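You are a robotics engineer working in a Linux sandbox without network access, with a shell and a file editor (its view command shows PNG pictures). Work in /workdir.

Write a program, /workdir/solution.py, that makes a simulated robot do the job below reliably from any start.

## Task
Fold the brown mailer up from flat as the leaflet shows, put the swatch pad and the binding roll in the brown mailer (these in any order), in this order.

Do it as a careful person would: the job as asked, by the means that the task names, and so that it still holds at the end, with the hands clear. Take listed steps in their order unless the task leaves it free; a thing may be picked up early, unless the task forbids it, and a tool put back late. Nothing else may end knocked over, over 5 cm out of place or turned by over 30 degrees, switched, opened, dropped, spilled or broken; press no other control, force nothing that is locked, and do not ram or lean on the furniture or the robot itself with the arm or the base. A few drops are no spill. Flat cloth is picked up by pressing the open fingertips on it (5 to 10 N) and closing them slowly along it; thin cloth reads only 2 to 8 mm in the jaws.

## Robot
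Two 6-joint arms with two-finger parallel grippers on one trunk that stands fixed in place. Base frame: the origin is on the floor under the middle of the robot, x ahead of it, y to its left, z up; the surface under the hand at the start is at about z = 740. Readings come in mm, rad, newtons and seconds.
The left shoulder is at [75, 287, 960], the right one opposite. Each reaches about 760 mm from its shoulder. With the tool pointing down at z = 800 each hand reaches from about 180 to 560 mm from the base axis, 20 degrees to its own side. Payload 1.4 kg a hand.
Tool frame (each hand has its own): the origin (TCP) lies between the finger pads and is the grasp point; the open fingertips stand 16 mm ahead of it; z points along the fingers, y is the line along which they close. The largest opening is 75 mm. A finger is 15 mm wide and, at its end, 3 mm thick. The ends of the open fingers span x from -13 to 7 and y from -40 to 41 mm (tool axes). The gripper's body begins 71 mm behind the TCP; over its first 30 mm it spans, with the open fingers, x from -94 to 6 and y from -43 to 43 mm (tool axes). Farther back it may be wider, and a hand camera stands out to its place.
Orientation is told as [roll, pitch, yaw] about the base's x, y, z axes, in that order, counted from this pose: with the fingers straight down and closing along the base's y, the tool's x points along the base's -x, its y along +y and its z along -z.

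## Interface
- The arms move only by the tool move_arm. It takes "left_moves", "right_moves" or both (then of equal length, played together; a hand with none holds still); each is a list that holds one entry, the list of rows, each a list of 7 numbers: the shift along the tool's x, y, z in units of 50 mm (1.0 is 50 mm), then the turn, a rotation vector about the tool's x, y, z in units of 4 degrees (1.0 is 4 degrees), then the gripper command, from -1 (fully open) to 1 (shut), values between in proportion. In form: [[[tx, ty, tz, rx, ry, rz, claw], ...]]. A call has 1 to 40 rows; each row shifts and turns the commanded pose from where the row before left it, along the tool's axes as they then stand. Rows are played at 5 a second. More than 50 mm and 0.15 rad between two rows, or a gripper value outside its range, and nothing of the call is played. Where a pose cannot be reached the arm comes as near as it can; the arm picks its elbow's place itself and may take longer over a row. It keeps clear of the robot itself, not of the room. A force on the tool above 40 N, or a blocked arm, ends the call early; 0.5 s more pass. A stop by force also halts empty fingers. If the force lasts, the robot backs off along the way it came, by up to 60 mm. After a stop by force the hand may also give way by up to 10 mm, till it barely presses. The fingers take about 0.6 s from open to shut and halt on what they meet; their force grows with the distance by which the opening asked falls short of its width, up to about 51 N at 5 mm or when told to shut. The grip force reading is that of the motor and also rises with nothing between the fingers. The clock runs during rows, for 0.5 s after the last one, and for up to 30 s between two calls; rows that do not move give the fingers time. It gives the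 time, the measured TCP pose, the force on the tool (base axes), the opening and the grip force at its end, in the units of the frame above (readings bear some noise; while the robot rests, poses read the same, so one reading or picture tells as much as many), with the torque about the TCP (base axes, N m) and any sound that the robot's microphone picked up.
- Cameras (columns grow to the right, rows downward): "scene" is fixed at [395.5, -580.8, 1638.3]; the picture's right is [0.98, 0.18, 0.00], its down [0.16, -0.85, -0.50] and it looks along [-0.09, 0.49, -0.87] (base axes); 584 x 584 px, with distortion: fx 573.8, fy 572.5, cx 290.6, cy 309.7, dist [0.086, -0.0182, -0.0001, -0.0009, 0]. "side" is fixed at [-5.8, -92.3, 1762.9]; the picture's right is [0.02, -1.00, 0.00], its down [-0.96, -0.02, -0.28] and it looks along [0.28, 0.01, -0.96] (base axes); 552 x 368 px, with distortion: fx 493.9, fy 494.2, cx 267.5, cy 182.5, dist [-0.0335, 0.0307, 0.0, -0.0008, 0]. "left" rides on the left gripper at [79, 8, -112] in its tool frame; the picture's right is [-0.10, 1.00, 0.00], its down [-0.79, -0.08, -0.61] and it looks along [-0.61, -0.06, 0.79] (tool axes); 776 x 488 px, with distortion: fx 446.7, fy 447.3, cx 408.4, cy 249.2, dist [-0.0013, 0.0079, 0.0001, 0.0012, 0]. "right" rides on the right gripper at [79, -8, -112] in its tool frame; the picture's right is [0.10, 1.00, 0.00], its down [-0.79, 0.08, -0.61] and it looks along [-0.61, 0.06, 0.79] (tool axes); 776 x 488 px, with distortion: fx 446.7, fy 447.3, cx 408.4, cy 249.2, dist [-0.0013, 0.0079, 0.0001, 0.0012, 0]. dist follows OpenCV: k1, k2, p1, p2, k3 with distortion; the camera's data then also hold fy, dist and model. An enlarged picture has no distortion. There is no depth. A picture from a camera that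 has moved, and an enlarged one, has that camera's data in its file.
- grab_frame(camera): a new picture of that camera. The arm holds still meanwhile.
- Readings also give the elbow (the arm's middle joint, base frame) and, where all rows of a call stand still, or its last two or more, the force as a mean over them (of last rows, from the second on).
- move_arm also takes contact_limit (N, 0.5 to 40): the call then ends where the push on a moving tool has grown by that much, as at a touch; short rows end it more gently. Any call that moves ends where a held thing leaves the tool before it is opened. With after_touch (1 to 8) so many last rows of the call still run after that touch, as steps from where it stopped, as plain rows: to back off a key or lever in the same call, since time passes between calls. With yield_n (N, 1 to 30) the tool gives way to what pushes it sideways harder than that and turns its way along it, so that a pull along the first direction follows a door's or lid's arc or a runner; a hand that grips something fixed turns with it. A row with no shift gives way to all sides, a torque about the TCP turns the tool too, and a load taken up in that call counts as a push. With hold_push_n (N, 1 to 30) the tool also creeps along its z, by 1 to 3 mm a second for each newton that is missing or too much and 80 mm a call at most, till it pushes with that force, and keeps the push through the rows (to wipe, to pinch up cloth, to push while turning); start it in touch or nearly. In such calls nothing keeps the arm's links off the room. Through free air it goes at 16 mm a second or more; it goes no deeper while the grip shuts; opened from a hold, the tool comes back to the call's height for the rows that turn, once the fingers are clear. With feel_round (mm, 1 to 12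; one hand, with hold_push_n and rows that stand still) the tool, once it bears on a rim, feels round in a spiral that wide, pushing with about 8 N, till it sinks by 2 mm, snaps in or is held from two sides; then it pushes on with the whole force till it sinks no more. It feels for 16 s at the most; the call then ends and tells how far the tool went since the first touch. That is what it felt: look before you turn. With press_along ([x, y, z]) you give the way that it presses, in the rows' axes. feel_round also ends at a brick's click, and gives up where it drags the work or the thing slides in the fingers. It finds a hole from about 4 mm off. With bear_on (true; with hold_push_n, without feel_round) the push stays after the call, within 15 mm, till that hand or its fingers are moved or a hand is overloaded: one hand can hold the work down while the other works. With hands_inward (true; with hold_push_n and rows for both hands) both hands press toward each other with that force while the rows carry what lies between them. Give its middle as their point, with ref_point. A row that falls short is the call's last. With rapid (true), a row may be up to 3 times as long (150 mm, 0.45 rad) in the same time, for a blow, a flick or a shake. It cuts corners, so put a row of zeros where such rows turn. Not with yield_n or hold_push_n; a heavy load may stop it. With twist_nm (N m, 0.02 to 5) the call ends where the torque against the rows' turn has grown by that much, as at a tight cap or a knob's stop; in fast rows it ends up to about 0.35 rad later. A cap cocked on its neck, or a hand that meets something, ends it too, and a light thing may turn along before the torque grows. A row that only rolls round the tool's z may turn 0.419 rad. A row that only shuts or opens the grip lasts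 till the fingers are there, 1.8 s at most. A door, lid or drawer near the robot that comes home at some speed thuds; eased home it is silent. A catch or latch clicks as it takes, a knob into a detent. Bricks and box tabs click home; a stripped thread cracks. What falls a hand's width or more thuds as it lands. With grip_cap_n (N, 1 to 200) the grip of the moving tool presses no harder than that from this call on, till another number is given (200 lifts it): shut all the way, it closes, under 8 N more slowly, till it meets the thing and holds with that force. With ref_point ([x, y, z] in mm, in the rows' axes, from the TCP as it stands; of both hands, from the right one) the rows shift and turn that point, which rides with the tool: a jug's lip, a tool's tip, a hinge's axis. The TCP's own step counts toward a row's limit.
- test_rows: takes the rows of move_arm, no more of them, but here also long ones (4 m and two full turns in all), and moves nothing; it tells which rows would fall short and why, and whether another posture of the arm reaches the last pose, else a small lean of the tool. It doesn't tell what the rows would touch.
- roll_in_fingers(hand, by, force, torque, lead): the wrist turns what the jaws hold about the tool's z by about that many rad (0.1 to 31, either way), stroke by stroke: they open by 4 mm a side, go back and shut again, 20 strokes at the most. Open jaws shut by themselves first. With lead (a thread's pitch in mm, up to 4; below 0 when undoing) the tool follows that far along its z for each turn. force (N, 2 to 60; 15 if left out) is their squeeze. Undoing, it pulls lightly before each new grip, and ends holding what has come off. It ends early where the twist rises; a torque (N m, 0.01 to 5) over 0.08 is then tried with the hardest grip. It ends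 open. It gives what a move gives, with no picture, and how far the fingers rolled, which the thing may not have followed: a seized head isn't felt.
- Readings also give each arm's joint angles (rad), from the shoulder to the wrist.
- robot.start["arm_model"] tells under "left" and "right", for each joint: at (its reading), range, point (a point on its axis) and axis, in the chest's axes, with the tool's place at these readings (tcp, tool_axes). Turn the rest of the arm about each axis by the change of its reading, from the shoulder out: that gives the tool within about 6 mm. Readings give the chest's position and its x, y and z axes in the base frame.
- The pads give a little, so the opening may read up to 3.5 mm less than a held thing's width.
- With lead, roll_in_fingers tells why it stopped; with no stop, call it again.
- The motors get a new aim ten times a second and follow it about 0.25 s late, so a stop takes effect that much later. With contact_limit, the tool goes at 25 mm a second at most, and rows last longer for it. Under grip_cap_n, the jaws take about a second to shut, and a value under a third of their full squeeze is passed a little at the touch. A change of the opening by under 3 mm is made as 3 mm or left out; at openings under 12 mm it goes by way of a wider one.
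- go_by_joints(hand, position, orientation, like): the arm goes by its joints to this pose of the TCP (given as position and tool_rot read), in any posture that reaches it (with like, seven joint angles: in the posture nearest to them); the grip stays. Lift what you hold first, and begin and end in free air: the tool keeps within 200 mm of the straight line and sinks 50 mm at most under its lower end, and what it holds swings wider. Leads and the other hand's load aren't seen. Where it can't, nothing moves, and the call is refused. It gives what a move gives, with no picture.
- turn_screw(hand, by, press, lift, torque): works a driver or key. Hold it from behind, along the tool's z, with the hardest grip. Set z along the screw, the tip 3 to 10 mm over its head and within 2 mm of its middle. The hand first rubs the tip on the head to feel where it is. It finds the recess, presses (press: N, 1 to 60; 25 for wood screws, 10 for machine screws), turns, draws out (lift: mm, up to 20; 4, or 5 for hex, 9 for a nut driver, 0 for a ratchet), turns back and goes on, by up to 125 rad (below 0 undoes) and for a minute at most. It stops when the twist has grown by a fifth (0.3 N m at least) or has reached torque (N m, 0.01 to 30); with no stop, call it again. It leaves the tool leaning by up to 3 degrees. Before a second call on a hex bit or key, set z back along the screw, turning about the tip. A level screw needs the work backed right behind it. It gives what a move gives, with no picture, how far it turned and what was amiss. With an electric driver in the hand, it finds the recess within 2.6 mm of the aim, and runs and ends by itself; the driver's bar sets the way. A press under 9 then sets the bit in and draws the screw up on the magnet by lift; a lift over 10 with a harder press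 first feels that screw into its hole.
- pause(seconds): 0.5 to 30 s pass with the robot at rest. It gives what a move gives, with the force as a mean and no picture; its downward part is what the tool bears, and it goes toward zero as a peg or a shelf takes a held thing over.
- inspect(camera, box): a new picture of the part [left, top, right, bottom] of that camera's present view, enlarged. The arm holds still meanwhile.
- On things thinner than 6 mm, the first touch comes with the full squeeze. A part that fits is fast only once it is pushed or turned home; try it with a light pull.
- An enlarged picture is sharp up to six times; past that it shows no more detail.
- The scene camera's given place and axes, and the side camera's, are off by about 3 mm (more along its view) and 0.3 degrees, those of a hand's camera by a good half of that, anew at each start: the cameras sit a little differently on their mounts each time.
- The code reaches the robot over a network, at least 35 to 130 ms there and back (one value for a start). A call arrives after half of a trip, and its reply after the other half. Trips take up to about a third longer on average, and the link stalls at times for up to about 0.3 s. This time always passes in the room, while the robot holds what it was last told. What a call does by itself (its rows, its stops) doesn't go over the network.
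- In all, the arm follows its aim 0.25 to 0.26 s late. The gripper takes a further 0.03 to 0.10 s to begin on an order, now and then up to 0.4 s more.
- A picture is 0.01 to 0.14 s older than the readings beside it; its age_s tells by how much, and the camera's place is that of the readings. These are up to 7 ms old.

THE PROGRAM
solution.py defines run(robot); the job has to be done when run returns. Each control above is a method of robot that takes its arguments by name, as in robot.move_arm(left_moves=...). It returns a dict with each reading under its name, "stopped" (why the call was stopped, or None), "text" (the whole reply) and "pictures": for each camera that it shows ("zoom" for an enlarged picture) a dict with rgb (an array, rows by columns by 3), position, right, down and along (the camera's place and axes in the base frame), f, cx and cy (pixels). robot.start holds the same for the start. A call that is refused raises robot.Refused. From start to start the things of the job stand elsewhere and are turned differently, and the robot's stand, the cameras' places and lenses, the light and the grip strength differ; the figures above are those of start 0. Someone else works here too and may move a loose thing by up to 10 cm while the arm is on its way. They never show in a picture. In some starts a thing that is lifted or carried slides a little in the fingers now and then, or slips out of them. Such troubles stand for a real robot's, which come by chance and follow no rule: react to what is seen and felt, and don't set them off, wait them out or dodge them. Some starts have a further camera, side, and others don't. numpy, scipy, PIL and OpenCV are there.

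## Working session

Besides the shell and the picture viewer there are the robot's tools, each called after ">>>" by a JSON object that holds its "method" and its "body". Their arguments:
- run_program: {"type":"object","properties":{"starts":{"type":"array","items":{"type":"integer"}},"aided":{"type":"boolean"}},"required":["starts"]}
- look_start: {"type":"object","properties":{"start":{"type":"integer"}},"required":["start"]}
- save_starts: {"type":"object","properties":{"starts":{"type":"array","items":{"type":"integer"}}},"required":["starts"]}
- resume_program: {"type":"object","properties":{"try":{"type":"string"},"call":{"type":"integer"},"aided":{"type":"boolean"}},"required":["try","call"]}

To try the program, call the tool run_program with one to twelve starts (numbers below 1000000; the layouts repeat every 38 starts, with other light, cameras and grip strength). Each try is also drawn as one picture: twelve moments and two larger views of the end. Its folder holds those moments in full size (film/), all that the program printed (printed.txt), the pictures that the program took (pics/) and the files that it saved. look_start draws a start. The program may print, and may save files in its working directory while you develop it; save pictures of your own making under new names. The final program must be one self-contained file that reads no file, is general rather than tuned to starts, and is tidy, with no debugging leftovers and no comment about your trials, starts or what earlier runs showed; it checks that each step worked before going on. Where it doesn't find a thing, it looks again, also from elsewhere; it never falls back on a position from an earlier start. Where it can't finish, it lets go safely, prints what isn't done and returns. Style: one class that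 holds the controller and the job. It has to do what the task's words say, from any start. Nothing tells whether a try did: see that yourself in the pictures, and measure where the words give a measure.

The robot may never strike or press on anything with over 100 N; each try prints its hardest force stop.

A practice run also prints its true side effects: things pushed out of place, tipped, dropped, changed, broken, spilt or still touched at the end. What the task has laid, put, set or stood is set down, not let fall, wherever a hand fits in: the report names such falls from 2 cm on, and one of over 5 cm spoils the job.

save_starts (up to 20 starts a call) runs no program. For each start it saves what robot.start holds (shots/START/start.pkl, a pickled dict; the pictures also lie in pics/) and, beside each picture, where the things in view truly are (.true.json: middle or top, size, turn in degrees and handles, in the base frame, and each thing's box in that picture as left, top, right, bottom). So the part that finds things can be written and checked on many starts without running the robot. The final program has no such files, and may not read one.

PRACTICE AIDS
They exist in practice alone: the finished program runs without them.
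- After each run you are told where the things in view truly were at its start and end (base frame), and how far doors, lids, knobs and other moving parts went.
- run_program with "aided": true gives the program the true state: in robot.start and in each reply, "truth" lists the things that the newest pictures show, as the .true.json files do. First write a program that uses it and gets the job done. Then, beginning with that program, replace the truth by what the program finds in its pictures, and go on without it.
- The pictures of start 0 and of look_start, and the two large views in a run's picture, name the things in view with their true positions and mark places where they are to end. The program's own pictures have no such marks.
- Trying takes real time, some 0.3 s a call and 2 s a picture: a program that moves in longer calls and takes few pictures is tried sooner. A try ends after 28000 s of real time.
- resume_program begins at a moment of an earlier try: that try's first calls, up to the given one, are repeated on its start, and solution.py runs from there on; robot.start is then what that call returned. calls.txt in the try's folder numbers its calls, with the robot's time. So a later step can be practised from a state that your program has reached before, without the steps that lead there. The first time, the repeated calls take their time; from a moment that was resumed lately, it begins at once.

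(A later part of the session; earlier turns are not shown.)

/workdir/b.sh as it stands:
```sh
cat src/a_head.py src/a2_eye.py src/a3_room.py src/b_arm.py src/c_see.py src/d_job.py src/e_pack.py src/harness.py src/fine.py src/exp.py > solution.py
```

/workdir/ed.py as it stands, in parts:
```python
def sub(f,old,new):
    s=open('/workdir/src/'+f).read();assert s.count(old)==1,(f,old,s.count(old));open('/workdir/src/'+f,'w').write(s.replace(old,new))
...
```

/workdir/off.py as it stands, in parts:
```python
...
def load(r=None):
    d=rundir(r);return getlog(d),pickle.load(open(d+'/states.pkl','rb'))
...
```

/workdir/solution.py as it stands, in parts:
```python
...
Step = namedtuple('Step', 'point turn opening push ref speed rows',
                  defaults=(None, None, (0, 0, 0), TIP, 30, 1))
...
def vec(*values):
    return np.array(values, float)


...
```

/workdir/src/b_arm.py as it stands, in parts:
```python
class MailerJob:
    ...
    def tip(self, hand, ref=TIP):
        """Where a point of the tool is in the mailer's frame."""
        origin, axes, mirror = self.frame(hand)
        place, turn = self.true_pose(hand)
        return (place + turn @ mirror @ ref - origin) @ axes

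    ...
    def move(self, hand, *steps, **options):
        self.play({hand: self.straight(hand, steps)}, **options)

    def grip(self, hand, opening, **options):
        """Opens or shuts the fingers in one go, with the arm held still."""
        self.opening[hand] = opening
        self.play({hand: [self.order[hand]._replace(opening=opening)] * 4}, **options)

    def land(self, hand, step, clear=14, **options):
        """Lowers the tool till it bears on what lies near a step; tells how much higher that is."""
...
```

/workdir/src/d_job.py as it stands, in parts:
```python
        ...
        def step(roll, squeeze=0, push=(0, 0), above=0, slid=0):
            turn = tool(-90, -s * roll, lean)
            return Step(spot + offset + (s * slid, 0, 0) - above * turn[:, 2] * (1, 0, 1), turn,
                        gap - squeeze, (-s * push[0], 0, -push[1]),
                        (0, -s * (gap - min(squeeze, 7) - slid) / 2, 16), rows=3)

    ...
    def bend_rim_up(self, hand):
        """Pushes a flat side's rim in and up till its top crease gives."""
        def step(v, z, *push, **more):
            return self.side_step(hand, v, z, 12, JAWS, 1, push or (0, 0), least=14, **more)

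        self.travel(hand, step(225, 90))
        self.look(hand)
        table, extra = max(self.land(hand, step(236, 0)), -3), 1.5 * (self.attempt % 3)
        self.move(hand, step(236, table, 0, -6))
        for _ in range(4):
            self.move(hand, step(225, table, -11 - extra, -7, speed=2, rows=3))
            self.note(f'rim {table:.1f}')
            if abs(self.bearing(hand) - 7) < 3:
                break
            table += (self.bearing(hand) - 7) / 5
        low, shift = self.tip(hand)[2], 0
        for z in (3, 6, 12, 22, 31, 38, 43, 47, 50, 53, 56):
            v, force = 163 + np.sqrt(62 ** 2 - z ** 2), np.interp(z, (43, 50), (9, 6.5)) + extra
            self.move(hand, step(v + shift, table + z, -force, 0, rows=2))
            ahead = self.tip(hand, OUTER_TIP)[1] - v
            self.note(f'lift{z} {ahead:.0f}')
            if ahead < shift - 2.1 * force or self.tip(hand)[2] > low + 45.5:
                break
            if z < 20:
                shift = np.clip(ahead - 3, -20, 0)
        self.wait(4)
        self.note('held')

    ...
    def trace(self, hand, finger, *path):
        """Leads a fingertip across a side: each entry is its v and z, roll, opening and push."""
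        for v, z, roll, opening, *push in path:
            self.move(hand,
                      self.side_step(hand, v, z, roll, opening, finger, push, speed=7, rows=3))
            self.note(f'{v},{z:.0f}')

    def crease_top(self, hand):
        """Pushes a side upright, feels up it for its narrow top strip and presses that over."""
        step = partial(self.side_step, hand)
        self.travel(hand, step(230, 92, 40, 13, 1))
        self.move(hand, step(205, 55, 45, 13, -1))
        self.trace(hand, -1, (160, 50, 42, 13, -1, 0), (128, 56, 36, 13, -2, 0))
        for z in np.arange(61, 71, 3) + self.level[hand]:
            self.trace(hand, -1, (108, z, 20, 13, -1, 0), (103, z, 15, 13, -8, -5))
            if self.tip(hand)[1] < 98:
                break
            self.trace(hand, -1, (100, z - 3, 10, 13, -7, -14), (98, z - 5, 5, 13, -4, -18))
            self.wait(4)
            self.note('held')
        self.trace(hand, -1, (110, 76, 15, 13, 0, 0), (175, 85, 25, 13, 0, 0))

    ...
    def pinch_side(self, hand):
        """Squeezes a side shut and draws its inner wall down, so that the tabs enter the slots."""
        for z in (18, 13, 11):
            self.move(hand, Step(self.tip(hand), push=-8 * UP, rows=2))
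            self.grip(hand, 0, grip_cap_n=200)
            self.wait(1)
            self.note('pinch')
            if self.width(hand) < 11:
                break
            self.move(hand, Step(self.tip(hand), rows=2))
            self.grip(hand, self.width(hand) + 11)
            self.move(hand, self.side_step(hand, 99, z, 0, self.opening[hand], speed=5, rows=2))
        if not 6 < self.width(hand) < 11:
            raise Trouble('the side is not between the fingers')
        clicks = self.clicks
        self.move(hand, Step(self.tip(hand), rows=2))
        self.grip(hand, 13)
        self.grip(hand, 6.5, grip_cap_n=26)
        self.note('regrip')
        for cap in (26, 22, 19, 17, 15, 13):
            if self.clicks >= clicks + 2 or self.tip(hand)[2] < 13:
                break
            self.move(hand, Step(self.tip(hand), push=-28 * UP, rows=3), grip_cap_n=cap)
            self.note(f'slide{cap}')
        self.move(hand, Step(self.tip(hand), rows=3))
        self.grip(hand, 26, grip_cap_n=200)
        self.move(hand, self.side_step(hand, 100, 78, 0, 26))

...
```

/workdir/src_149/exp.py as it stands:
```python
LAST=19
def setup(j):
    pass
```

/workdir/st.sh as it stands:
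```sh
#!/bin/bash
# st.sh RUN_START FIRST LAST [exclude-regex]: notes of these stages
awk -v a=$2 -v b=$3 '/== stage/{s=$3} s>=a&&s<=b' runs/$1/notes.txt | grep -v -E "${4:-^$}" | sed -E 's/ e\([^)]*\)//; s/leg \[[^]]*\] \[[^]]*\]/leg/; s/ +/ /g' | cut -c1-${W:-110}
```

```bash
cd /workdir && W=130 ./st.sh 151_start240 20 20 'saw|leg|true' | head -120
```

```text
== stage 20 at 994.8
[997] look69 n216 a0.97 : r(-71,219,152) F(-2,2,0) g75/0 M[0 3 0] 
[1002] 160,50: r(-11,163,51) F(-1,2,1) g13/0 Ro=45 M[0 3 0] 
[1004] 128,56: r(-11,130,60) F(-3,1,0) g13/0 Ro=69 Ri=34 M[0 3 0] 
[1005] 108,59: r(-10,113,63) F(-4,3,2) g13/0 Ro=87 M[0 3 0] 
[1006] 103,59: r(-12,105,64) F(1,7,11) g13/0 Ro=90 Rt=8 Rbe=90 M[0 3 0] 
[1008] 100,56: r(-12,105,64) F(-1,9,26) g13/0 Rfe=92 Rbe=92 M[0 3 0] 
[1009] 98,54: r(-13,107,60) F(-2,7,27) g13/0 M[0 3 0] 
[1013] held: r(-12,107,60) F(-2,7,27) g13/0 M[0 3 0] 
[1015] 108,62: r(-9,111,64) F(1,0,1) g13/0 Rfe=89 Ro=88 Rt=4 Rbe=90 M[0 3 0] 
[1016] 103,62: r(-12,105,65) F(-2,9,6) g13/0 Ro=90 Rt=7 M[0 3 0] 
[1017] 100,59: r(-12,105,65) F(-3,9,21) g13/0 Rt=10 M[0 3 0] 
[1018] 98,57: r(-12,106,63) F(-2,7,26) g13/0 M[0 3 0] 
[1023] held: r(-12,106,63) F(-1,7,26) g13/0 M[1 3 0] 
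[1024] 108,65: r(-10,113,65) F(-2,2,0) g13/0 Ro=86 Rt=4 M[1 3 0] 
[1025] 103,65: r(-13,105,65) F(-3,9,5) g13/0 Ro=90 Rt=8 M[1 3 0] 
[1026] 100,62: r(-13,105,65) F(-1,9,20) g13/0 Rt=12 M[1 3 0] 
[1028] 98,60: r(-12,105,65) F(-1,6,25) g13/0 M[1 3 0] 
[1032] held: r(-12,105,65) F(0,6,25) g13/0 M[1 3 0] 
[1033] 108,68: r(-10,114,67) F(-3,1,0) g13/0 Ro=85 Rt=4 M[1 3 0] 
[1034] 103,68: r(-13,101,70) F(0,4,4) g13/0 Ro=90 Rt=11 Ri=42 M[1 3 0] 
[1036] 100,65: r(-12,98,67) F(-3,6,12) g13/0 Rt=26 Ri=55 M[1 3 0] 
[1037] 98,63: r(-12,96,58) F(4,-1,6) g18/9 Ro=88 Rt=86 Ri=52 M[1 3 0] 
[1042] held: r(-13,95,56) F(2,0,5) g13/10 Ri=62 M[1 3 0] 
[1044] brush: r(-10,117,76) F(1,-1,0) g12/0 Ro=55 Rt=51 Ri=35 M[1 3 0] 
[1045] 110,76: r(-11,116,76) F(2,-2,0) g12/0 M[1 3 0] 
[1047] 175,85: r(-11,181,84) F(4,-2,-1) g12/0 Ro=52 Rt=48 M[1 3 0] 
[1051] 150,66: r(-12,171,44) F(-2,1,1) g66/0 M[1 3 0] 
[1052] 122,74: r(-12,141,53) F(-1,0,0) g63/0 M[1 3 0] 
[1054] 104,77: r(-11,119,61) F(1,1,0) g57/0 Ro=56 M[1 3 0] 
[1055] 86,76: r(-12,100,63) F(-2,3,0) g50/0 Ro=70 M[1 3 0] 
[1056] 68,70: r(-12,84,62) F(-4,5,1) g44/1 Ro=89 M[1 3 0] 
[1057] 67,59: r(-13,84,53) F(-4,3,1) g44/0 Ro=86 Rt=62 Ri=39 M[1 3 0] 
[1059] 69,43: r(-13,84,42) F(-2,3,3) g36/1 Ro=89 Rt=76 Ri=49 M[1 3 0] 
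[1060] 73,30: r(-11,86,34) F(-2,4,1) g33/1 Rt=88 Ri=53 M[1 3 0] 
[1061] 85,23: r(-11,93,30) F(1,-3,6) g20/5 Rt=97 Ri=63 M[1 3 0] 
[1066] pinch: r(-12,91,30) F(-1,5,10) g16/49 Ro=90 Rt=79 Ri=87 M[1 3 0] 
[1073] pinch: r(-15,95,17) F(2,0,3) g8/58 Rt=68 Ri=112 M[2 3 0] 
[1078] regrip: r(-16,94,17) F(2,-1,1) g9/37 M[2 3 0] 
[1079] slide26: r(-18,95,13) F(1,-1,27) g9/36 M[2 3 0] 
[1093] press14: r(-11,97,64) F(1,-1,16) g0/43 Ri=109 M[2 3 0] 
[1094] press22: r(-13,99,62) F(0,0,23) g0/43 M[2 3 0] 
[1098] TROUBLE the tabs of the right side do not click home: r(-71,218,149) F(3,-2,0) g0/44 M[2 3 0] 
[1106] look70 n167 a0.81 : l(-59,214,149) F(0,0,0) g50/0 
[1115] hold: l(15,32,12) F(-2,3,20) g50/0 
[1116] hold: l(15,33,11) F(-6,3,24) g50/0 
[1117] look71 n125 a0.99 : r(-70,222,149) F(-1,1,-1) g0/43 M[ 1 -3 0] 
[1122] 150,66: r(-13,171,43) F(0,1,0) g66/0 M[ 2 -3 0] 
[1123] 122,74: r(-13,140,53) F(-1,0,0) g63/0 M[ 2 -3 0] 
[1124] 104,77: r(-12,119,61) F(-1,0,0) g57/0 M[ 2 -3 0] 
[1126] 86,76: r(-14,98,64) F(-2,2,2) g50/0 M[ 2 -3 0] 
[1127] 68,70: r(-13,87,60) F(-3,7,1) g45/1 Rt=54 Ri=65 M[ 2 -3 0] 
[1128] 67,59: r(-14,88,50) F(-1,4,0) g43/0 Ro=88 M[ 2 -3 0] 
[1129] 69,43: r(-15,89,39) F(-3,5,3) g37/1 Ro=89 Rt=60 Ri=70 M[ 2 -3 0] 
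[1131] 73,30: r(-14,90,31) F(-2,4,1) g32/0 Rt=68 Ri=78 M[ 2 -3 0] 
[1132] 85,23: r(-13,97,26) F(1,-2,1) g20/1 Rt=76 Ri=89 M[ 2 -3 0] 
[1136] pinch: r(-19,100,18) F(-1,3,1) g8/58 Rt=67 Ri=113 M[ 2 -3 0] 
[1141] regrip: r(-21,100,18) F(-1,2,1) g9/38 M[ 2 -3 0] 
[1142] slide26: r(-23,101,13) F(-3,1,26) g9/38 Rt=69 Ri=111 M[ 2 -3 0] 
[1156] press14: r(-12,96,62) F(-2,2,16) g0/43 Ro=52 Rt=52 Ri=68 M[ 2 -3 0] 
[1158] press22: r(-14,97,60) F(-1,0,24) g0/44 Rt=49 Ri=72 M[ 2 -3 0] 
[1161] TROUBLE the tabs of the right side do not click home: r(-71,219,150) F(3,-2,1) g0/44 Ri=67 M[ 3 -3 0] 
[1168] look72 n192 a0.99 : r(-69,218,149) F(1,-1,0) g0/44 lid=-0 
[1177] hold: l(14,32,11) F(-5,4,24) g50/0 M[3 0 0] 
[1178] look73 n153 a0.99 : r(-73,219,149) F(3,-3,1) g0/44 
[1183] 150,66: r(-13,170,44) F(-2,1,0) g67/0 
[1184] 122,74: r(-13,139,54) F(-1,0,0) g63/0 
[1186] 104,77: r(-13,118,61) F(-2,1,0) g57/0 
[1187] 86,76: r(-13,100,62) F(-1,1,0) g49/0 Ro=75 
[1189] 68,70: r(-13,84,60) F(-3,6,2) g46/0 Ro=90 
[1190] 67,59: r(-15,87,50) F(-2,4,1) g43/0 Ro=86 
[1191] 69,43: r(-15,87,39) F(-3,4,3) g35/0 Ro=90 Rt=61 Ri=72 
[1192] 73,30: r(-14,88,31) F(-3,4,1) g32/1 Rt=67 Ri=80 
[1194] 85,23: r(-13,95,26) F(1,-2,0) g20/1 Rt=75 Ri=90 
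[1198] pinch: r(-19,98,19) F(2,-1,1) g8/58 Rt=68 Ri=112 M[3 0 0] 
[1202] regrip: r(-21,97,19) F(1,1,-1) g9/24 M[3 0 0] 
[1204] slide26: r(-23,98,15) F(1,0,27) g9/24 Rt=71 Ri=109 M[3 0 0] 
[1205] slide22: r(-24,98,11) F(1,0,26) g9/25 Rt=74 Ri=107 M[3 0 0] 
[1219] press14: r(-12,94,63) F(-2,2,16) g0/45 front=89 Rt=87 Ri=94 M[3 0 0] 
[1220] press22: r(-15,94,60) F(0,0,23) g0/44 Rt=94 Ri=86 M[3 0 0] 
[1225] look74 n159 a0.95 : r(-74,217,149) F(-1,0,-1) g0/45 
```

```bash
cd /workdir && grep -n "Step = \|class Step" -A8 src/a_head.py | head -30; sed -n '/def tip/,/def room/p' src/b_arm.py | head -60; sed -n '/def straight/,/def move/p' src/b_arm.py; sed -n 195,225p src/b_arm.py
```

```text
81:Step = namedtuple('Step', 'point turn opening push ref speed rows',
82-                  defaults=(None, None, (0, 0, 0), TIP, 30, 1))
83-Order = namedtuple('Order', 'place turn opening')
84-Push = namedtuple('Push', 'force ref')
85-NO_PUSH = Push(np.zeros(3), np.zeros(3))
86-Panel = namedtuple('Panel', 'parent hinge axis corners')
87-View = namedtuple('View', 'position axes focal centre dist colour card table')
88-Edges = namedtuple('Edges', 'chosen flat pixels across')
89-Fit = namedtuple('Fit', 'view pose angles edges pose_doubt angle_doubt')
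    def tip(self, hand, ref=TIP):
        """Where a point of the tool is in the mailer's frame."""
        origin, axes, mirror = self.frame(hand)
        place, turn = self.true_pose(hand)
        return (place + turn @ mirror @ ref - origin) @ axes

    def width(self, hand):
        return self.reading[f'{hand}_grip_width']

    def bearing(self, hand):
        """How hard the tool presses down."""
        return self.reading[f'{hand}_wrist_force'][2]

    # ---- Moves

    def target(self, hand, step, pose=None):
        """The TCP's place and turn in the base frame at a step."""
        origin, axes, mirror = self.frame(hand, pose)
        turn = self.aim[hand][1] if step.turn is None else axes @ step.turn @ mirror
        return origin + axes @ step.point - turn @ mirror @ step.ref, turn

    def room(self, hand, steps, pose=None):
    def straight(self, hand, steps):
        """The orders that go through the steps on straight lines."""
        _, axes, mirror = self.frame(hand)
        rows = []
        for step in steps:
            ref = mirror @ step.ref
            (place, turn), opening, push = self.aim[hand], self.opening[hand], self.push[hand].force
            goal_place, goal_turn = self.target(hand, step)
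            start = place + turn @ ref
            shift, swing = goal_place + goal_turn @ ref - start, spin_of(turn.T @ goal_turn)
            spread = 0 if step.opening is None else step.opening - opening
            extra = axes @ step.push - push
            count = int(np.ceil(max(step.rows, np.linalg.norm(shift) / step.speed,
                                    np.linalg.norm(swing) / 7, np.linalg.norm(extra) / 8)))
            for part in np.arange(1, count + 1) / count:
                now = turn @ spin(swing * part)
                rows.append(self.row(hand, start + shift * part - now @ ref, now,
                                     opening + spread * part, Push(push + extra * part, ref)))
        return rows

    def play(self, orders, carrying=False, **options):
        """Plays each hand's orders, and takes them up again where a mere brush has ended them."""
        moving = list(orders)
        for _ in range(8):
            stop, orders = self.send(orders, options)
            if not stop:
                return
            meant = {hand: orders.get(hand) or [self.order[hand]] for hand in HANDS}
            for hand in HANDS:
                self.order[hand] = Order(*self.read_pose(hand), self.order[hand].opening)
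            if carrying or 'held thing' not in stop:
                break
            self.note('brush')
            orders = {hand: some[:1] + some for hand, some in meant.items()}
        for hand in HANDS:
            if hand in moving:
                self.take_stock(hand)
            else:
                self.send({hand: meant[hand][-1:] * 3}, {})
        self.caution = min(self.caution + 12 * ('reach' in stop), 36)
        self.ease = min(self.ease + 2.5 * ('force' in stop), 7.5)
        raise Trouble(f'a move ended early ({stop})')

    def send(self, orders, options):
        """Calls move_arm; if it stops, tells why and which orders are left."""
        rows = {hand: subdivide([self.order[hand], *some]) for hand, some in orders.items()}
        count = max(map(len, rows.values()))
        rows = {hand: some + some[-1:] * (count - len(some)) for hand, some in rows.items()}
        for first in range(0, count - 1, 40):
            self.call('move_arm', **options, **{
                f'{hand}_moves': [list(map(row_between, some[first:first + 40], some[first + 1:]))]
                for hand, some in rows.items()})
            stop = self.reading['stopped'] or ''.join(key for key in self.reading if 'reach' in key)
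            if stop:
                reached = first + int((re.findall(r'row (\d+)', stop) or [1])[0])
                return stop, {hand: some[reached:] for hand, some in rows.items()}
        self.order.update({hand: some[-1] for hand, some in rows.items()})
        return None, {}

    def move(self, hand, *steps, **options):
                return
            meant = {hand: orders.get(hand) or [self.order[hand]] for hand in HANDS}
            for hand in HANDS:
                self.order[hand] = Order(*self.read_pose(hand), self.order[hand].opening)
            if carrying or 'held thing' not in stop:
                break
            self.note('brush')
            orders = {hand: some[:1] + some for hand, some in meant.items()}
        for hand in HANDS:
            if hand in moving:
                self.take_stock(hand)
            else:
                self.send({hand: meant[hand][-1:] * 3}, {})
        self.caution = min(self.caution + 12 * ('reach' in stop), 36)
        self.ease = min(self.ease + 2.5 * ('force' in stop), 7.5)
        raise Trouble(f'a move ended early ({stop})')

    def send(self, orders, options):
        """Calls move_arm; if it stops, tells why and which orders are left."""
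        rows = {hand: subdivide([self.order[hand], *some]) for hand, some in orders.items()}
        count = max(map(len, rows.values()))
        rows = {hand: some + some[-1:] * (count - len(some)) for hand, some in rows.items()}
        for first in range(0, count - 1, 40):
            self.call('move_arm', **options, **{
                f'{hand}_moves': [list(map(row_between, some[first:first + 40], some[first + 1:]))]
                for hand, some in rows.items()})
            stop = self.reading['stopped'] or ''.join(key for key in self.reading if 'reach' in key)
            if stop:
                reached = first + int((re.findall(r'row (\d+)', stop) or [1])[0])
                return stop, {hand: some[reached:] for hand, some in rows.items()}
        self.order.update({hand: some[-1] for hand, some in rows.items()})
```

```bash
cd /workdir && cat > e152.py <<'E'
from ed import *
sub('d_job.py',"table, extra = max(self.land(hand, step(236, 0)), -3), 1.5 * (self.attempt % 3)","table, extra = max(self.land(hand, step(236, 0)), -3), 0.8 * (self.attempt % 5)")
sub('d_job.py',"v, force = 163 + np.sqrt(62 ** 2 - z ** 2), np.interp(z, (43, 50), (9, 6.5)) + extra","v, force = 163 + np.sqrt(62 ** 2 - z ** 2), max(9 - z / 16, 6.5) + extra")
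sub('d_job.py',"shift = np.clip(ahead - 3, -20, 0)","shift = np.clip(ahead - 2, -20, 8)")
sub('d_job.py',"""            self.trace(hand, -1, (100, z - 3, 10, 13, -7, -14), (98, z - 5, 5, 13, -4, -18))
""","""            relief = self.ease + max(self.load(hand) - 18, 0)
            self.trace(hand, -1, (100, z - 3, 10, 13, -7 - relief / 3, min(relief - 14, -5)))
            relief += max(self.load(hand) - 28, 0)
            self.trace(hand, -1, (98, z - 5, 5, 13, -4 - relief / 3, min(relief - 18, -5)))
""")
sub('b_arm.py',"""    # ---- Moves
""","""    def load(self, hand):
        return np.linalg.norm(self.reading[f'{hand}_wrist_force'])

    # ---- Moves
""")
sub('d_job.py',"""        self.grip(hand, 13)
        self.grip(hand, 6.5, grip_cap_n=26)
""","""        self.grip(hand, 13)
        if self.tip(hand)[2] < 22:
            self.move(hand, Step(vec(*self.tip(hand)[:2], 26), rows=3))
        self.grip(hand, 6.5, grip_cap_n=26)
""")
E
python3 e152.py; grep -n "ease" src/*.py; grep -n "def load\|\.load\b" src/*.py; cat src/exp.py; sh b.sh; python3 -m py_compile solution.py
```

```text
src/a2_eye.py:147:    """Fits camera, pose and crease angles to the edges in a view, each within its doubt."""
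src/a2_eye.py:172:def hangs_on(name, crease):
src/a2_eye.py:173:    return name is not None and (name == crease or hangs_on(PANELS[name].parent, crease))
src/a2_eye.py:196:def seek_angle(view, pose, angles, crease):
src/a2_eye.py:197:    """The angle of a crease that best explains the picture."""
src/a2_eye.py:198:    chosen = np.flatnonzero(np.array([hangs_on(name, crease) for name in PANELS])[EDGE_PANEL])
src/a2_eye.py:199:    tried = np.arange(-80, 140, 3.0) if 'ear' in crease else np.arange(0, 110, 1.5)
src/a2_eye.py:200:    trials = [{**angles, crease: angle} for angle in tried]
src/a2_eye.py:205:              - abs(tried - angles.get(crease, 0)) / 1000)
src/a2_eye.py:261:def read_mailer(view, pose, angles, creases):
src/a2_eye.py:262:    """Fits the mailer's pose and crease angles to a view; these creases may lie anywhere."""
src/a2_eye.py:264:    fit = align(view, pose, angles, (0.25, 1), (4, 1.5), {**loose, **dict.fromkeys(creases, 8)},
src/a2_eye.py:268:    for crease in creases:
src/a2_eye.py:269:        angles = {**angles, crease: seek_angle(view, pose, angles, crease)}
src/a2_eye.py:270:    if not creases:
src/a2_eye.py:272:    return align(view, pose, angles, (0.25, 1), (3, 1), {**loose, **dict.fromkeys(creases, 4)},
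src/a_head.py:206:    """Each panel's turn and shift from the flat blank, for the given crease angles."""
src/b_arm.py:13:        self.attempt = self.clicks = self.caution = self.ease = 0
src/b_arm.py:212:        self.ease = min(self.ease + 2.5 * ('force' in stop), 7.5)
src/c_see.py:102:    def look(self, hand, *creases, locate=True, anywhere=False):
src/c_see.py:103:        """Brings these creases' angles, and the mailer's pose, up to date from a new picture."""
src/c_see.py:105:        fit = read_mailer(view, self.pose, self.angles, creases)
src/c_see.py:110:                other = read_mailer(view, pose, angles, creases)
src/c_see.py:117:        self.angles.update({crease: fit.angles[crease] for crease in creases})
src/d_job.py:23:    def review(self, hand, crease=''):
src/d_job.py:24:        """Looks at the mailer from where that crease shows best, and parks the hand."""
src/d_job.py:25:        walls = [wall for wall in WALL_VIEWS if wall in crease and self.angles.get(wall, 0) > 45]
src/d_job.py:29:        self.look(hand, *[crease] * bool(crease), *[f'{hand} top'] * ('outer' in crease),
src/d_job.py:88:    def touch_up(self, hand, action, crease, least, hold=None):
src/d_job.py:89:        """Folds a crease by an action, unless it is seen to stand at that angle at least."""
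src/d_job.py:92:        self.review(hand, crease)
src/d_job.py:93:        if self.angles[crease] < least:
src/d_job.py:94:            action(hand, crease)
src/d_job.py:95:            self.review(hand, crease)
src/d_job.py:97:    def bend(self, hand, action, crease, least, hold=None):
src/d_job.py:98:        self.touch_up(hand, action, crease, least, hold)
src/d_job.py:99:        if self.angles[crease] < least:
src/d_job.py:100:            raise Trouble(f'the crease of the {crease} panel does not stay folded')
src/d_job.py:104:    def crease_wall(self, hand, wall):
src/d_job.py:105:        """Breaks a wall's crease: one finger stands by the crease, the other lifts the rim."""
src/d_job.py:132:                down -= max(self.bearing(hand) - 26 + self.ease, 0)
src/d_job.py:148:            down = 10 + np.clip(0.8 * (22 - self.ease - self.bearing(hand)), -6, 14)
src/d_job.py:151:            stood, down = standing(), regulated(down, 22 - self.ease)
src/d_job.py:185:    def crease_front_wall(self):
src/d_job.py:188:        self.touch_up('left', self.crease_wall, 'front', 17)
src/d_job.py:191:        """Presses a wall on till its ears bear on the blank, and waits till its crease has set."""
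src/d_job.py:375:        """Pushes a flat side's rim in and up till its top crease gives."""
src/d_job.py:403:        """Gets a fingertip under a side, close to its top crease, and swings the side up."""
src/d_job.py:432:    def crease_top(self, hand):
src/d_job.py:442:            relief = self.ease + max(self.load(hand) - 18, 0)
src/d_job.py:504:            self.crease_top(hand)
src/e_pack.py:351:            'creasing the front wall': self.crease_front_wall,
src/e_pack.py:352:            'creasing the back wall': touch_up('left', self.crease_wall, 'back', 11, 'back'),
src/e_pack.py:391:        """Touches a crease up if that can be done; the job goes on either way."""
src/harness.py:93:    def look(s,hand,*creases,**k):
src/harness.py:94:        f=super().look(hand,*creases,**k);s.hand=hand;s.log[-1].update(creases=creases,k=k);tp=s.tpose()
src/harness.py:95:        s.note(f"look{len(s.log)-1} n{len(f.edges.chosen)} a{agreement(*f[:3]):.2f} "+' '.join(f'{short(c)}:{s.angles[c]:.0f}/{s.robot.angles.get(c,0):.0f}' for c in creases))
src/b_arm.py:151:    def load(self, hand):
src/d_job.py:442:            relief = self.ease + max(self.load(hand) - 18, 0)
src/d_job.py:444:            relief += max(self.load(hand) - 28, 0)
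src/harness.py:47:        if robot.start['clock']>0: robot.start={**robot.start,**robot.pause(seconds=.5),'pictures':pickle.load(open('/workdir/shots/0/start.pkl','rb'))['pictures']}
src/harness.py:55:            S=pickle.load(open(f,'rb'))
LAST=30
def setup(j):
    pass
```

```bash
cd /workdir && python3 - <<'E'
from ed import *
sub('d_job.py',"relief = self.ease + max(self.load(hand) - 18, 0)","relief = self.ease / 2 + max(self.load(hand) - 18, 0)")
E
sh b.sh; python3 -m py_compile solution.py
```

```text
(no output)
```

>>> {"method": "run_program", "body": {"starts": [243,244,245,246,247,248,249,250,251,252], "aided": true}}

```text
start 243: the program ran to its end; ended at 1629 s after 1003 calls; force stops 4, the hardest at 40 N; side effects: none; picture: runs/152_start243/film.png
truly, at the start (base frame, mm): brown mailer middle [401.0, 201.0, 741.0], turned -117.0 degrees; swatch pad middle [448.0, -61.0, 752.0], turned 120.0 degrees; brown mailer inside top [404.0, 200.0, 743.0], turned -117.0 degrees; binding roll middle [345.0, -84.0, 756.0], turned 53.0 degrees; tray middle [389.0, -335.0, 767.0], turned -90.0 degrees; brown mailer front wall middle [318.0, 244.0, 741.0], turned to 0.0 degrees (shut 90.0, open 0.0); green tag middle [555.0, -520.0, 780.0], turned -90.0 degrees; brown mailer right front ear middle [261.0, 129.0, 741.0], turned to -0.0 degrees (shut 90.0, open 0.0); brown mailer right outer wall middle [341.0, 83.0, 741.0], turned to 0.0 degrees (shut 90.0, open 0.0); brown mailer back wall middle [484.0, 159.0, 741.0], turned to -0.0 degrees (shut 90.0, open 0.0); brown mailer left front ear middle [378.0, 358.0, 741.0], turned to -0.0 degrees (shut 90.0, open 0.0); brown mailer right wall top middle [326.0, 55.0, 741.0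], turned to 0.0 degrees (shut 90.0, open 0.0); brown mailer left outer wall middle [461.0, 319.0, 741.0], turned to 0.0 degrees (shut 90.0, open 0.0); brown mailer right back ear middle [424.0, 45.0, 741.0], turned to 0.0 degrees (shut 90.0, open 0.0); brown mailer right inner wall middle [311.0, 26.0, 741.0], turned to 0.0 degrees (shut 90.0, open 0.0); red tag middle [615.0, -520.0, 780.0], turned -90.0 degrees
truly, at the end (base frame, mm): brown mailer middle [452.0, 132.0, 741.0], turned -79.0 degrees; swatch pad middle [464.0, 104.0, 755.0], turned 10.0 degrees; brown mailer inside top [456.0, 133.0, 743.0], turned -79.0 degrees; binding roll middle [445.0, 178.0, 759.0], turned 138.0 degrees; brown mailer right lid wing middle [540.0, 33.0, 864.0], turned to 0.1 degrees (shut 90.0, open 0.0); brown mailer right wall top middle [471.0, 34.0, 800.0], turned to 89.4 degrees (shut 90.0, open 0.0); brown mailer right outer wall middle [472.0, 30.0, 771.0], turned to 89.5 degrees (shut 90.0, open 0.0); brown mailer right front ear middle [436.0, 27.0, 770.0], turned to 89.6 degrees (shut 90.0, open 0.0); brown mailer right inner wall middle [470.0, 37.0, 771.0], turned to 89.9 degrees (shut 90.0, open 0.0); brown mailer right back ear middle [506.0, 40.0, 769.0], turned to 89.6 degrees (shut 90.0, open 0.0); brown mailer lid middle [518.0, 145.0, 862.0], turned to -2.1 degrees (shut 90.0, open 0.0); brown mailer tuck flap middle [522.0, 146.0, 950.0], turned to -0.0 degrees (shut 90.0, open 0.0); brown mailer front wall middle [389.0, 120.0, 770.0], turned to 89.4 degrees (shut 90.0, open 0.0); brown mailer back wall middle [515.0, 144.0, 771.0], turned to 89.5 degrees (shut 90.0, open 0.0); brown mailer left lid wing middle [496.0, 256.0, 864.0], turned to 2.0 degrees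 (shut 90.0, open 0.0); brown mailer left wall top middle [433.0, 230.0, 800.0], turned to 80.2 degrees (shut 90.0, open 0.0)
truly, parts that move: brown mailer front wall turns from 90 (shut) to 0 (open) degrees: 0 at the start, -0.2 to 145.9 on the way, 89.4 at the end; brown mailer right front ear turns from 90 (shut) to 0 (open) degrees: -0 at the start, -26.9 to 155.6 on the way, 89.6 at the end; brown mailer right outer wall turns from 90 (shut) to 0 (open) degrees: 0 at the start, 0 to 91 on the way, 89.5 at the end; brown mailer back wall turns from 90 (shut) to 0 (open) degrees: -0 at the start, -0.2 to 154.1 on the way, 89.5 at the end; brown mailer left front ear turns from 90 (shut) to 0 (open) degrees: -0 at the start, -26.9 to 158.1 on the way, 89.6 at the end; brown mailer right wall top turns from 90 (shut) to 0 (open) degrees: 0 at the start, 0 to 99.4 on the way, 89.4 at the end; brown mailer left outer wall turns from 90 (shut) to 0 (open) degrees: 0 at the start, 0 to 91.1 on the way, 89.6 at the end; brown mailer right back ear turns from 90 (shut) to 0 (open) degrees: 0 at the start, -56.7 to 149.1 on the way, 89.6 at the end

start 244: the program ran to its end; ended at 1377 s after 831 calls; force stops 1, the hardest at 43 N; side effects: none; picture: runs/152_start244/film.png
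truly, at the start (base frame, mm): brown mailer middle [325.0, 179.0, 741.0], turned -97.0 degrees; swatch pad middle [448.0, -40.0, 752.0], turned 0.0 degrees; brown mailer inside top [329.0, 178.0, 743.0], turned -97.0 degrees; binding roll middle [338.0, -111.0, 756.0], turned -30.0 degrees; green tag middle [555.0, -470.0, 780.0], turned -90.0 degrees; cloth middle [380.0, -629.0, 741.0], its own corners [[245.0, -442.0, 741.0], [246.0, -802.0, 742.0], [506.0, -811.0, 741.0], [506.0, -451.0, 741.0]], 100% lying open; tray middle [389.0, -285.0, 767.0], turned -90.0 degrees; brown mailer left outer wall middle [341.0, 310.0, 741.0], turned to 0.0 degrees (shut 90.0, open 0.0); brown mailer front wall middle [233.0, 190.0, 741.0], turned to 0.0 degrees (shut 90.0, open 0.0); red tag middle [615.0, -470.0, 780.0], turned -90.0 degrees; brown mailer left front ear middle [250.0, 318.0, 741.0], turned to -0.0 degrees (shut 90.0, open 0.0); brown mailer left wall top middle [345.0, 343.0, 741.0], turned to 0.0 degrees (shut 90.0, open 0.0); brown mailer back wall middle [418.0, 168.0, 741.0], turned to -0.0 degrees (shut 90.0, open 0.0); brown mailer left back ear middle [432.0, 295.0, 741.0], turned to 0.0 degrees (shut 90.0, open 0.0); brown mailer left inner wall middle [349.0, 374.0, 741.0], turned to 0.0 degrees (shut 90.0, open 0.0); keeper bar middle [552.0, -675.0, 748.0], turned -90.0 degrees
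truly, at the end (base frame, mm): brown mailer middle [436.0, 105.0, 741.0], turned -84.0 degrees; swatch pad middle [435.0, 70.0, 755.0], turned 6.0 degrees; brown mailer inside top [440.0, 105.0, 743.0], turned -84.0 degrees; binding roll middle [429.0, 144.0, 759.0], turned 52.0 degrees; brown mailer right lid wing middle [513.0, -1.0, 864.0], turned to 0.0 degrees (shut 90.0, open 0.0); brown mailer right wall top middle [447.0, 5.0, 799.0], turned to 92.5 degrees (shut 90.0, open 0.0); brown mailer right outer wall middle [448.0, 2.0, 771.0], turned to 89.5 degrees (shut 90.0, open 0.0); brown mailer right front ear middle [412.0, 1.0, 770.0], turned to 89.6 degrees (shut 90.0, open 0.0); brown mailer right inner wall middle [447.0, 9.0, 771.0], turned to 86.8 degrees (shut 90.0, open 0.0); brown mailer right back ear middle [483.0, 9.0, 769.0], turned to 89.6 degrees (shut 90.0, open 0.0); brown mailer lid middle [500.0, 112.0, 862.0], turned to -0.1 degrees (shut 90.0, open 0.0); brown mailer tuck flap middle [501.0, 112.0, 950.0], turned to 0.0 degrees (shut 90.0, open 0.0); brown mailer front wall middle [372.0, 98.0, 770.0], turned to 89.4 degrees (shut 90.0, open 0.0); brown mailer back wall middle [500.0, 112.0, 771.0], turned to 89.7 degrees (shut 90.0, open 0.0); brown mailer left lid wing middle [485.0, 224.0, 864.0], turned to 7.5 degrees (shut 90.0, open 0.0); tray middle [389.0, -285.0, 767.0], turned -90.0 degrees
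truly, parts that move: brown mailer left outer wall turns from 90 (shut) to 0 (open) degrees: 0 at the start, 0 to 91.2 on the way, 89.5 at the end; brown mailer front wall turns from 90 (shut) to 0 (open) degrees: 0 at the start, -1 to 147.1 on the way, 89.4 at the end; brown mailer left front ear turns from 90 (shut) to 0 (open) degrees: -0 at the start, -28.9 to 160.5 on the way, 89.6 at the end; brown mailer left wall top turns from 90 (shut) to 0 (open) degrees: 0 at the start, 0 to 98.7 on the way, 92.1 at the end; brown mailer back wall turns from 90 (shut) to 0 (open) degrees: -0 at the start, -0.1 to 150.4 on the way, 89.7 at the end; brown mailer left back ear turns from 90 (shut) to 0 (open) degrees: 0 at the start, -43.3 to 154.6 on the way, 89.6 at the end; brown mailer left inner wall turns from 90 (shut) to 0 (open) degrees: 0 at the start, -0.1 to 110.6 on the way, 87.2 at the end; brown mailer right wall top turns from 90 (shut) to 0 (open) degrees: 0 at the start, -0.1 to 99.7 on the way, 92.5 at the end

start 245: the program ran to its end; ended at 1515 s after 910 calls; force stops 0; side effects: none; picture: runs/152_start245/film.png
truly, at the start (base frame, mm): brown mailer middle [307.0, 242.0, 741.0], turned -98.0 degrees; swatch pad middle [428.0, 17.0, 752.0], turned 171.0 degrees; brown mailer inside top [311.0, 241.0, 743.0], turned -98.0 degrees; binding roll middle [340.0, -98.0, 756.0], turned -48.0 degrees; brown mailer front wall middle [215.0, 255.0, 741.0], turned to 0.0 degrees (shut 90.0, open 0.0); brown mailer back wall middle [399.0, 229.0, 741.0], turned to -0.0 degrees (shut 90.0, open 0.0); tray middle [389.0, -285.0, 767.0], turned -90.0 degrees; brown mailer left outer wall middle [325.0, 373.0, 741.0], turned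 to 0.0 degrees (shut 90.0, open 0.0); brown mailer left front ear middle [234.0, 382.0, 741.0], turned to -0.0 degrees (shut 90.0, open 0.0); brown mailer left wall top middle [330.0, 405.0, 741.0], turned to 0.0 degrees (shut 90.0, open 0.0); brown mailer left back ear middle [416.0, 356.0, 741.0], turned to 0.0 degrees (shut 90.0, open 0.0); brown mailer right outer wall middle [288.0, 110.0, 741.0], turned to 0.0 degrees (shut 90.0, open 0.0); brown mailer right front ear middle [198.0, 127.0, 741.0], turned to -0.0 degrees (shut 90.0, open 0.0); brown mailer left inner wall middle [334.0, 436.0, 741.0], turned to 0.0 degrees (shut 90.0, open 0.0); brown mailer right back ear middle [380.0, 102.0, 741.0], turned to 0.0 degrees (shut 90.0, open 0.0); brown mailer right wall top middle [284.0, 78.0, 741.0], turned to 0.0 degrees (shut 90.0, open 0.0)
truly, at the end (base frame, mm): brown mailer middle [433.0, 109.0, 741.0], turned -84.0 degrees; swatch pad middle [433.0, 69.0, 755.0], turned -174.0 degrees; brown mailer inside top [437.0, 110.0, 743.0], turned -84.0 degrees; binding roll middle [427.0, 154.0, 759.0], turned 21.0 degrees; brown mailer right lid wing middle [508.0, 3.0, 864.0], turned to -0.5 degrees (shut 90.0, open 0.0); brown mailer right wall top middle [442.0, 9.0, 799.0], turned to 90.5 degrees (shut 90.0, open 0.0); brown mailer right outer wall middle [443.0, 6.0, 771.0], turned to 89.5 degrees (shut 90.0, open 0.0); brown mailer right front ear middle [407.0, 6.0, 770.0], turned to 89.6 degrees (shut 90.0, open 0.0); brown mailer right inner wall middle [442.0, 13.0, 771.0], turned to 88.8 degrees (shut 90.0, open 0.0); brown mailer right back ear middle [478.0, 13.0, 769.0], turned to 89.6 degrees (shut 90.0, open 0.0); brown mailer tuck flap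 middle [497.0, 115.0, 950.0], turned to 0.1 degrees (shut 90.0, open 0.0); brown mailer lid middle [497.0, 115.0, 862.0], turned to -0.0 degrees (shut 90.0, open 0.0); brown mailer front wall middle [369.0, 103.0, 770.0], turned to 89.4 degrees (shut 90.0, open 0.0); brown mailer left lid wing middle [485.0, 228.0, 864.0], turned to 2.5 degrees (shut 90.0, open 0.0); brown mailer back wall middle [496.0, 115.0, 771.0], turned to 89.8 degrees (shut 90.0, open 0.0); brown mailer left wall top middle [423.0, 209.0, 799.0], turned to 92.5 degrees (shut 90.0, open 0.0)
truly, parts that move: brown mailer front wall turns from 90 (shut) to 0 (open) degrees: 0 at the start, 0 to 144 on the way, 89.4 at the end; brown mailer back wall turns from 90 (shut) to 0 (open) degrees: -0 at the start, -0.1 to 153.5 on the way, 89.8 at the end; brown mailer left outer wall turns from 90 (shut) to 0 (open) degrees: 0 at the start, 0 to 91.2 on the way, 89.5 at the end; brown mailer left front ear turns from 90 (shut) to 0 (open) degrees: -0 at the start, -21.5 to 159.2 on the way, 89.6 at the end; brown mailer left wall top turns from 90 (shut) to 0 (open) degrees: 0 at the start, 0 to 98.9 on the way, 92.5 at the end; brown mailer left back ear turns from 90 (shut) to 0 (open) degrees: 0 at the start, -54.5 to 153.7 on the way, 89.6 at the end; brown mailer right outer wall turns from 90 (shut) to 0 (open) degrees: 0 at the start, -0.1 to 90.5 on the way, 89.5 at the end; brown mailer right front ear turns from 90 (shut) to 0 (open) degrees: -0 at the start, -21.5 to 150.9 on the way, 89.6 at the end

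start 246: the program ran to its end; ended at 1318 s after 804 calls; force stops 1, the hardest at 40 N; side effects: none; picture: runs/152_start246/film.png
truly, at the start (base frame, mm): brown mailer middle [275.0, 106.0, 741.0], turned -92.0 degrees; swatch pad middle [390.0, -148.0, 752.0], turned -125.0 degrees; brown mailer inside top [279.0, 106.0, 743.0], turned -92.0 degrees; binding roll middle [200.0, -192.0, 756.0], turned -61.0 degrees; brown mailer right inner wall middle [268.0, -90.0, 741.0], turned to 0.0 degrees (shut 90.0, open 0.0); brown mailer right wall top middle [269.0, -58.0, 741.0], turned to 0.0 degrees (shut 90.0, open 0.0); brown mailer right outer wall middle [270.0, -26.0, 741.0], turned to 0.0 degrees (shut 90.0, open 0.0); brown mailer right back ear middle [362.0, -26.0, 741.0], turned to 0.0 degrees (shut 90.0, open 0.0); brown mailer back wall middle [369.0, 103.0, 741.0], turned to -0.0 degrees (shut 90.0, open 0.0); brown mailer left outer wall middle [281.0, 239.0, 741.0], turned to 0.0 degrees (shut 90.0, open 0.0); brown mailer left back ear middle [372.0, 231.0, 741.0], turned to 0.0 degrees (shut 90.0, open 0.0); brown mailer right front ear middle [179.0, -18.0, 741.0], turned to -0.0 degrees (shut 90.0, open 0.0); brown mailer front wall middle [183.0, 110.0, 741.0], turned to 0.0 degrees (shut 90.0, open 0.0); brown mailer left wall top middle [282.0, 271.0, 741.0], turned to 0.0 degrees (shut 90.0, open 0.0); brown mailer right lid wing middle [457.0, -15.0, 741.0], turned to 0.0 degrees (shut 90.0, open 0.0); brown mailer left front ear middle [189.0, 238.0, 741.0], turned to -0.0 degrees (shut 90.0, open 0.0)
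truly, at the end (base frame, mm): brown mailer middle [395.0, 97.0, 741.0], turned -88.0 degrees; swatch pad middle [397.0, 63.0, 755.0], turned 3.0 degrees; brown mailer inside top [399.0, 97.0, 743.0], turned -88.0 degrees; binding roll middle [383.0, 148.0, 759.0], turned 137.0 degrees; brown mailer right lid wing middle [465.0, -14.0, 864.0], turned to 0.0 degrees (shut 90.0, open 0.0); brown mailer right wall top middle [399.0, -3.0, 799.0], turned to 91.9 degrees (shut 90.0, open 0.0); brown mailer right outer wall middle [399.0, -7.0, 771.0], turned to 89.5 degrees (shut 90.0, open 0.0); brown mailer right inner wall middle [398.0, 0.0, 771.0], turned to 87.4 degrees (shut 90.0, open 0.0); brown mailer right back ear middle [434.0, -2.0, 770.0], turned to 89.6 degrees (shut 90.0, open 0.0); brown mailer tuck flap middle [462.0, 99.0, 950.0], turned to -0.0 degrees (shut 90.0, open 0.0); brown mailer lid middle [461.0, 99.0, 862.0], turned to -0.4 degrees (shut 90.0, open 0.0); brown mailer left lid wing middle [456.0, 212.0, 864.0], turned to 1.5 degrees (shut 90.0, open 0.0); brown mailer front wall middle [331.0, 94.0, 770.0], turned to 89.3 degrees (shut 90.0, open 0.0); brown mailer left wall top middle [392.0, 197.0, 800.0], turned to 87.1 degrees (shut 90.0, open 0.0); brown mailer back wall middle [459.0, 99.0, 771.0], turned to 89.4 degrees (shut 90.0, open 0.0); brown mailer left front ear middle [356.0, 196.0, 770.0], turned to 89.6 degrees (shut 90.0, open 0.0)
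truly, parts that move: brown mailer right inner wall turns from 90 (shut) to 0 (open) degrees: 0 at the start, -0.1 to 106.5 on the way, 87.4 at the end; brown mailer right wall top turns from 90 (shut) to 0 (open) degrees: 0 at the start, 0 to 99.6 on the way, 91.9 at the end; brown mailer right outer wall turns from 90 (shut) to 0 (open) degrees: 0 at the start, 0 to 90.6 on the way, 89.5 at the end; brown mailer right back ear turns from 90 (shut) to 0 (open) degrees: 0 at the start, -55.9 to 152 on the way, 89.6 at the end; brown mailer back wall turns from 90 (shut) to 0 (open) degrees: -0 at the start, -0.1 to 153.9 on the way, 89.4 at the end; brown mailer left outer wall turns from 90 (shut) to 0 (open) degrees: 0 at the start, -0.1 to 91.1 on the way, 89.5 at the end; brown mailer left back ear turns from 90 (shut) to 0 (open) degrees: 0 at the start, -55.9 to 158.6 on the way, 89.6 at the end; brown mailer right front ear turns from 90 (shut) to 0 (open) degrees: -0 at the start, -36.4 to 151 on the way, 89.6 at the end

start 247: the program ran to its end; ended at 1290 s after 783 calls; force stops 0; side effects: none; picture: runs/152_start247/film.png
truly, at the start (base frame, mm): brown mailer middle [344.0, 91.0, 741.0], turned -67.0 degrees; swatch pad middle [493.0, -185.0, 752.0], turned 88.0 degrees; brown mailer inside top [348.0, 92.0, 743.0], turned -67.0 degrees; binding roll middle [295.0, -209.0, 756.0], turned -1.0 degrees; brown mailer front wall middle [259.0, 55.0, 741.0], turned to 0.0 degrees (shut 90.0, open 0.0); brown mailer left front ear middle [210.0, 174.0, 741.0], turned to -0.0 degrees (shut 90.0, open 0.0); brown mailer left outer wall middle [294.0, 213.0, 741.0], turned to 0.0 degrees (shut 90.0, open 0.0); brown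 mailer right front ear middle [309.0, -63.0, 741.0], turned to -0.0 degrees (shut 90.0, open 0.0); tray middle [389.0, -385.0, 767.0], turned -90.0 degrees; brown mailer left wall top middle [281.0, 243.0, 741.0], turned to 0.0 degrees (shut 90.0, open 0.0); brown mailer right outer wall middle [395.0, -32.0, 741.0], turned to 0.0 degrees (shut 90.0, open 0.0); brown mailer back wall middle [430.0, 126.0, 741.0], turned to -0.0 degrees (shut 90.0, open 0.0); brown mailer left inner wall middle [269.0, 272.0, 741.0], turned to 0.0 degrees (shut 90.0, open 0.0); brown mailer right wall top middle [407.0, -62.0, 741.0], turned to 0.0 degrees (shut 90.0, open 0.0); brown mailer left back ear middle [380.0, 245.0, 741.0], turned to 0.0 degrees (shut 90.0, open 0.0); brown mailer right back ear middle [478.0, 7.0, 741.0], turned to 0.0 degrees (shut 90.0, open 0.0)
truly, at the end (base frame, mm): brown mailer middle [449.0, 121.0, 741.0], turned -79.0 degrees; swatch pad middle [455.0, 88.0, 755.0], turned 12.0 degrees; brown mailer inside top [453.0, 121.0, 743.0], turned -79.0 degrees; binding roll middle [439.0, 166.0, 759.0], turned -24.0 degrees; brown mailer right lid wing middle [534.0, 21.0, 864.0], turned to 0.0 degrees (shut 90.0, open 0.0); brown mailer right wall top middle [468.0, 22.0, 799.0], turned to 94.0 degrees (shut 90.0, open 0.0); brown mailer right outer wall middle [468.0, 19.0, 771.0], turned to 89.5 degrees (shut 90.0, open 0.0); brown mailer right front ear middle [433.0, 15.0, 770.0], turned to 89.6 degrees (shut 90.0, open 0.0); brown mailer right inner wall middle [467.0, 26.0, 770.0], turned to 85.3 degrees (shut 90.0, open 0.0); brown mailer right back ear middle [503.0, 29.0, 770.0], turned to 89.6 degrees (shut 90.0, open 0.0); brown mailer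 lid middle [512.0, 133.0, 862.0], turned to 0.6 degrees (shut 90.0, open 0.0); brown mailer tuck flap middle [513.0, 133.0, 950.0], turned to -0.0 degrees (shut 90.0, open 0.0); brown mailer front wall middle [386.0, 108.0, 770.0], turned to 89.4 degrees (shut 90.0, open 0.0); brown mailer back wall middle [512.0, 133.0, 771.0], turned to 89.4 degrees (shut 90.0, open 0.0); brown mailer left lid wing middle [490.0, 244.0, 864.0], turned to 3.6 degrees (shut 90.0, open 0.0); brown mailer left wall top middle [430.0, 219.0, 800.0], turned to 89.8 degrees (shut 90.0, open 0.0)
truly, parts that move: brown mailer front wall turns from 90 (shut) to 0 (open) degrees: 0 at the start, 0 to 149.5 on the way, 89.4 at the end; brown mailer left front ear turns from 90 (shut) to 0 (open) degrees: -0 at the start, -39.4 to 156 on the way, 89.6 at the end; brown mailer left outer wall turns from 90 (shut) to 0 (open) degrees: 0 at the start, 0 to 91 on the way, 89.5 at the end; brown mailer right front ear turns from 90 (shut) to 0 (open) degrees: -0 at the start, -39.4 to 151.7 on the way, 89.6 at the end; brown mailer left wall top turns from 90 (shut) to 0 (open) degrees: 0 at the start, 0 to 99.3 on the way, 89.8 at the end; brown mailer right outer wall turns from 90 (shut) to 0 (open) degrees: 0 at the start, 0 to 90.6 on the way, 89.5 at the end; brown mailer back wall turns from 90 (shut) to 0 (open) degrees: -0 at the start, -0.1 to 151.1 on the way, 89.4 at the end; brown mailer left inner wall turns from 90 (shut) to 0 (open) degrees: 0 at the start, -0.8 to 110.9 on the way, 89.5 at the end

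start 248: the program ran to its end; ended at 1382 s after 798 calls; force stops 4, the hardest at 46 N; side effects: none; picture: runs/152_start248/film.png
truly, at the start (base frame, mm): brown mailer middle [426.0, 260.0, 741.0], turned -70.0 degrees; swatch pad middle [574.0, -34.0, 752.0], turned 54.0 degrees; brown mailer inside top [430.0, 261.0, 743.0], turned -70.0 degrees; binding roll middle [428.0, -23.0, 756.0], turned -144.0 degrees; cloth middle [480.0, -579.0, 741.0], its own corners [[345.0, -392.0, 741.0], [346.0, -752.0, 742.0], [606.0, -761.0, 741.0], [606.0, -401.0, 741.0]], 100% lying open; brown mailer front wall middle [339.0, 228.0, 741.0], turned to 0.0 degrees (shut 90.0, open 0.0); tray middle [489.0, -235.0, 767.0], turned -90.0 degrees; brown mailer left front ear middle [296.0, 349.0, 741.0], turned to -0.0 degrees (shut 90.0, open 0.0); brown mailer right front ear middle [383.0, 108.0, 741.0], turned to -0.0 degrees (shut 90.0, open 0.0); green tag middle [655.0, -420.0, 780.0], turned -90.0 degrees; brown mailer left outer wall middle [381.0, 384.0, 741.0], turned to 0.0 degrees (shut 90.0, open 0.0); brown mailer right outer wall middle [471.0, 135.0, 741.0], turned to 0.0 degrees (shut 90.0, open 0.0); brown mailer left wall top middle [370.0, 415.0, 741.0], turned to 0.0 degrees (shut 90.0, open 0.0); brown mailer right wall top middle [482.0, 105.0, 741.0], turned to 0.0 degrees (shut 90.0, open 0.0); brown mailer back wall middle [514.0, 291.0, 741.0], turned to -0.0 degrees (shut 90.0, open 0.0); brown mailer left inner wall middle [359.0, 445.0, 741.0], turned to 0.0 degrees (shut 90.0, open 0.0)
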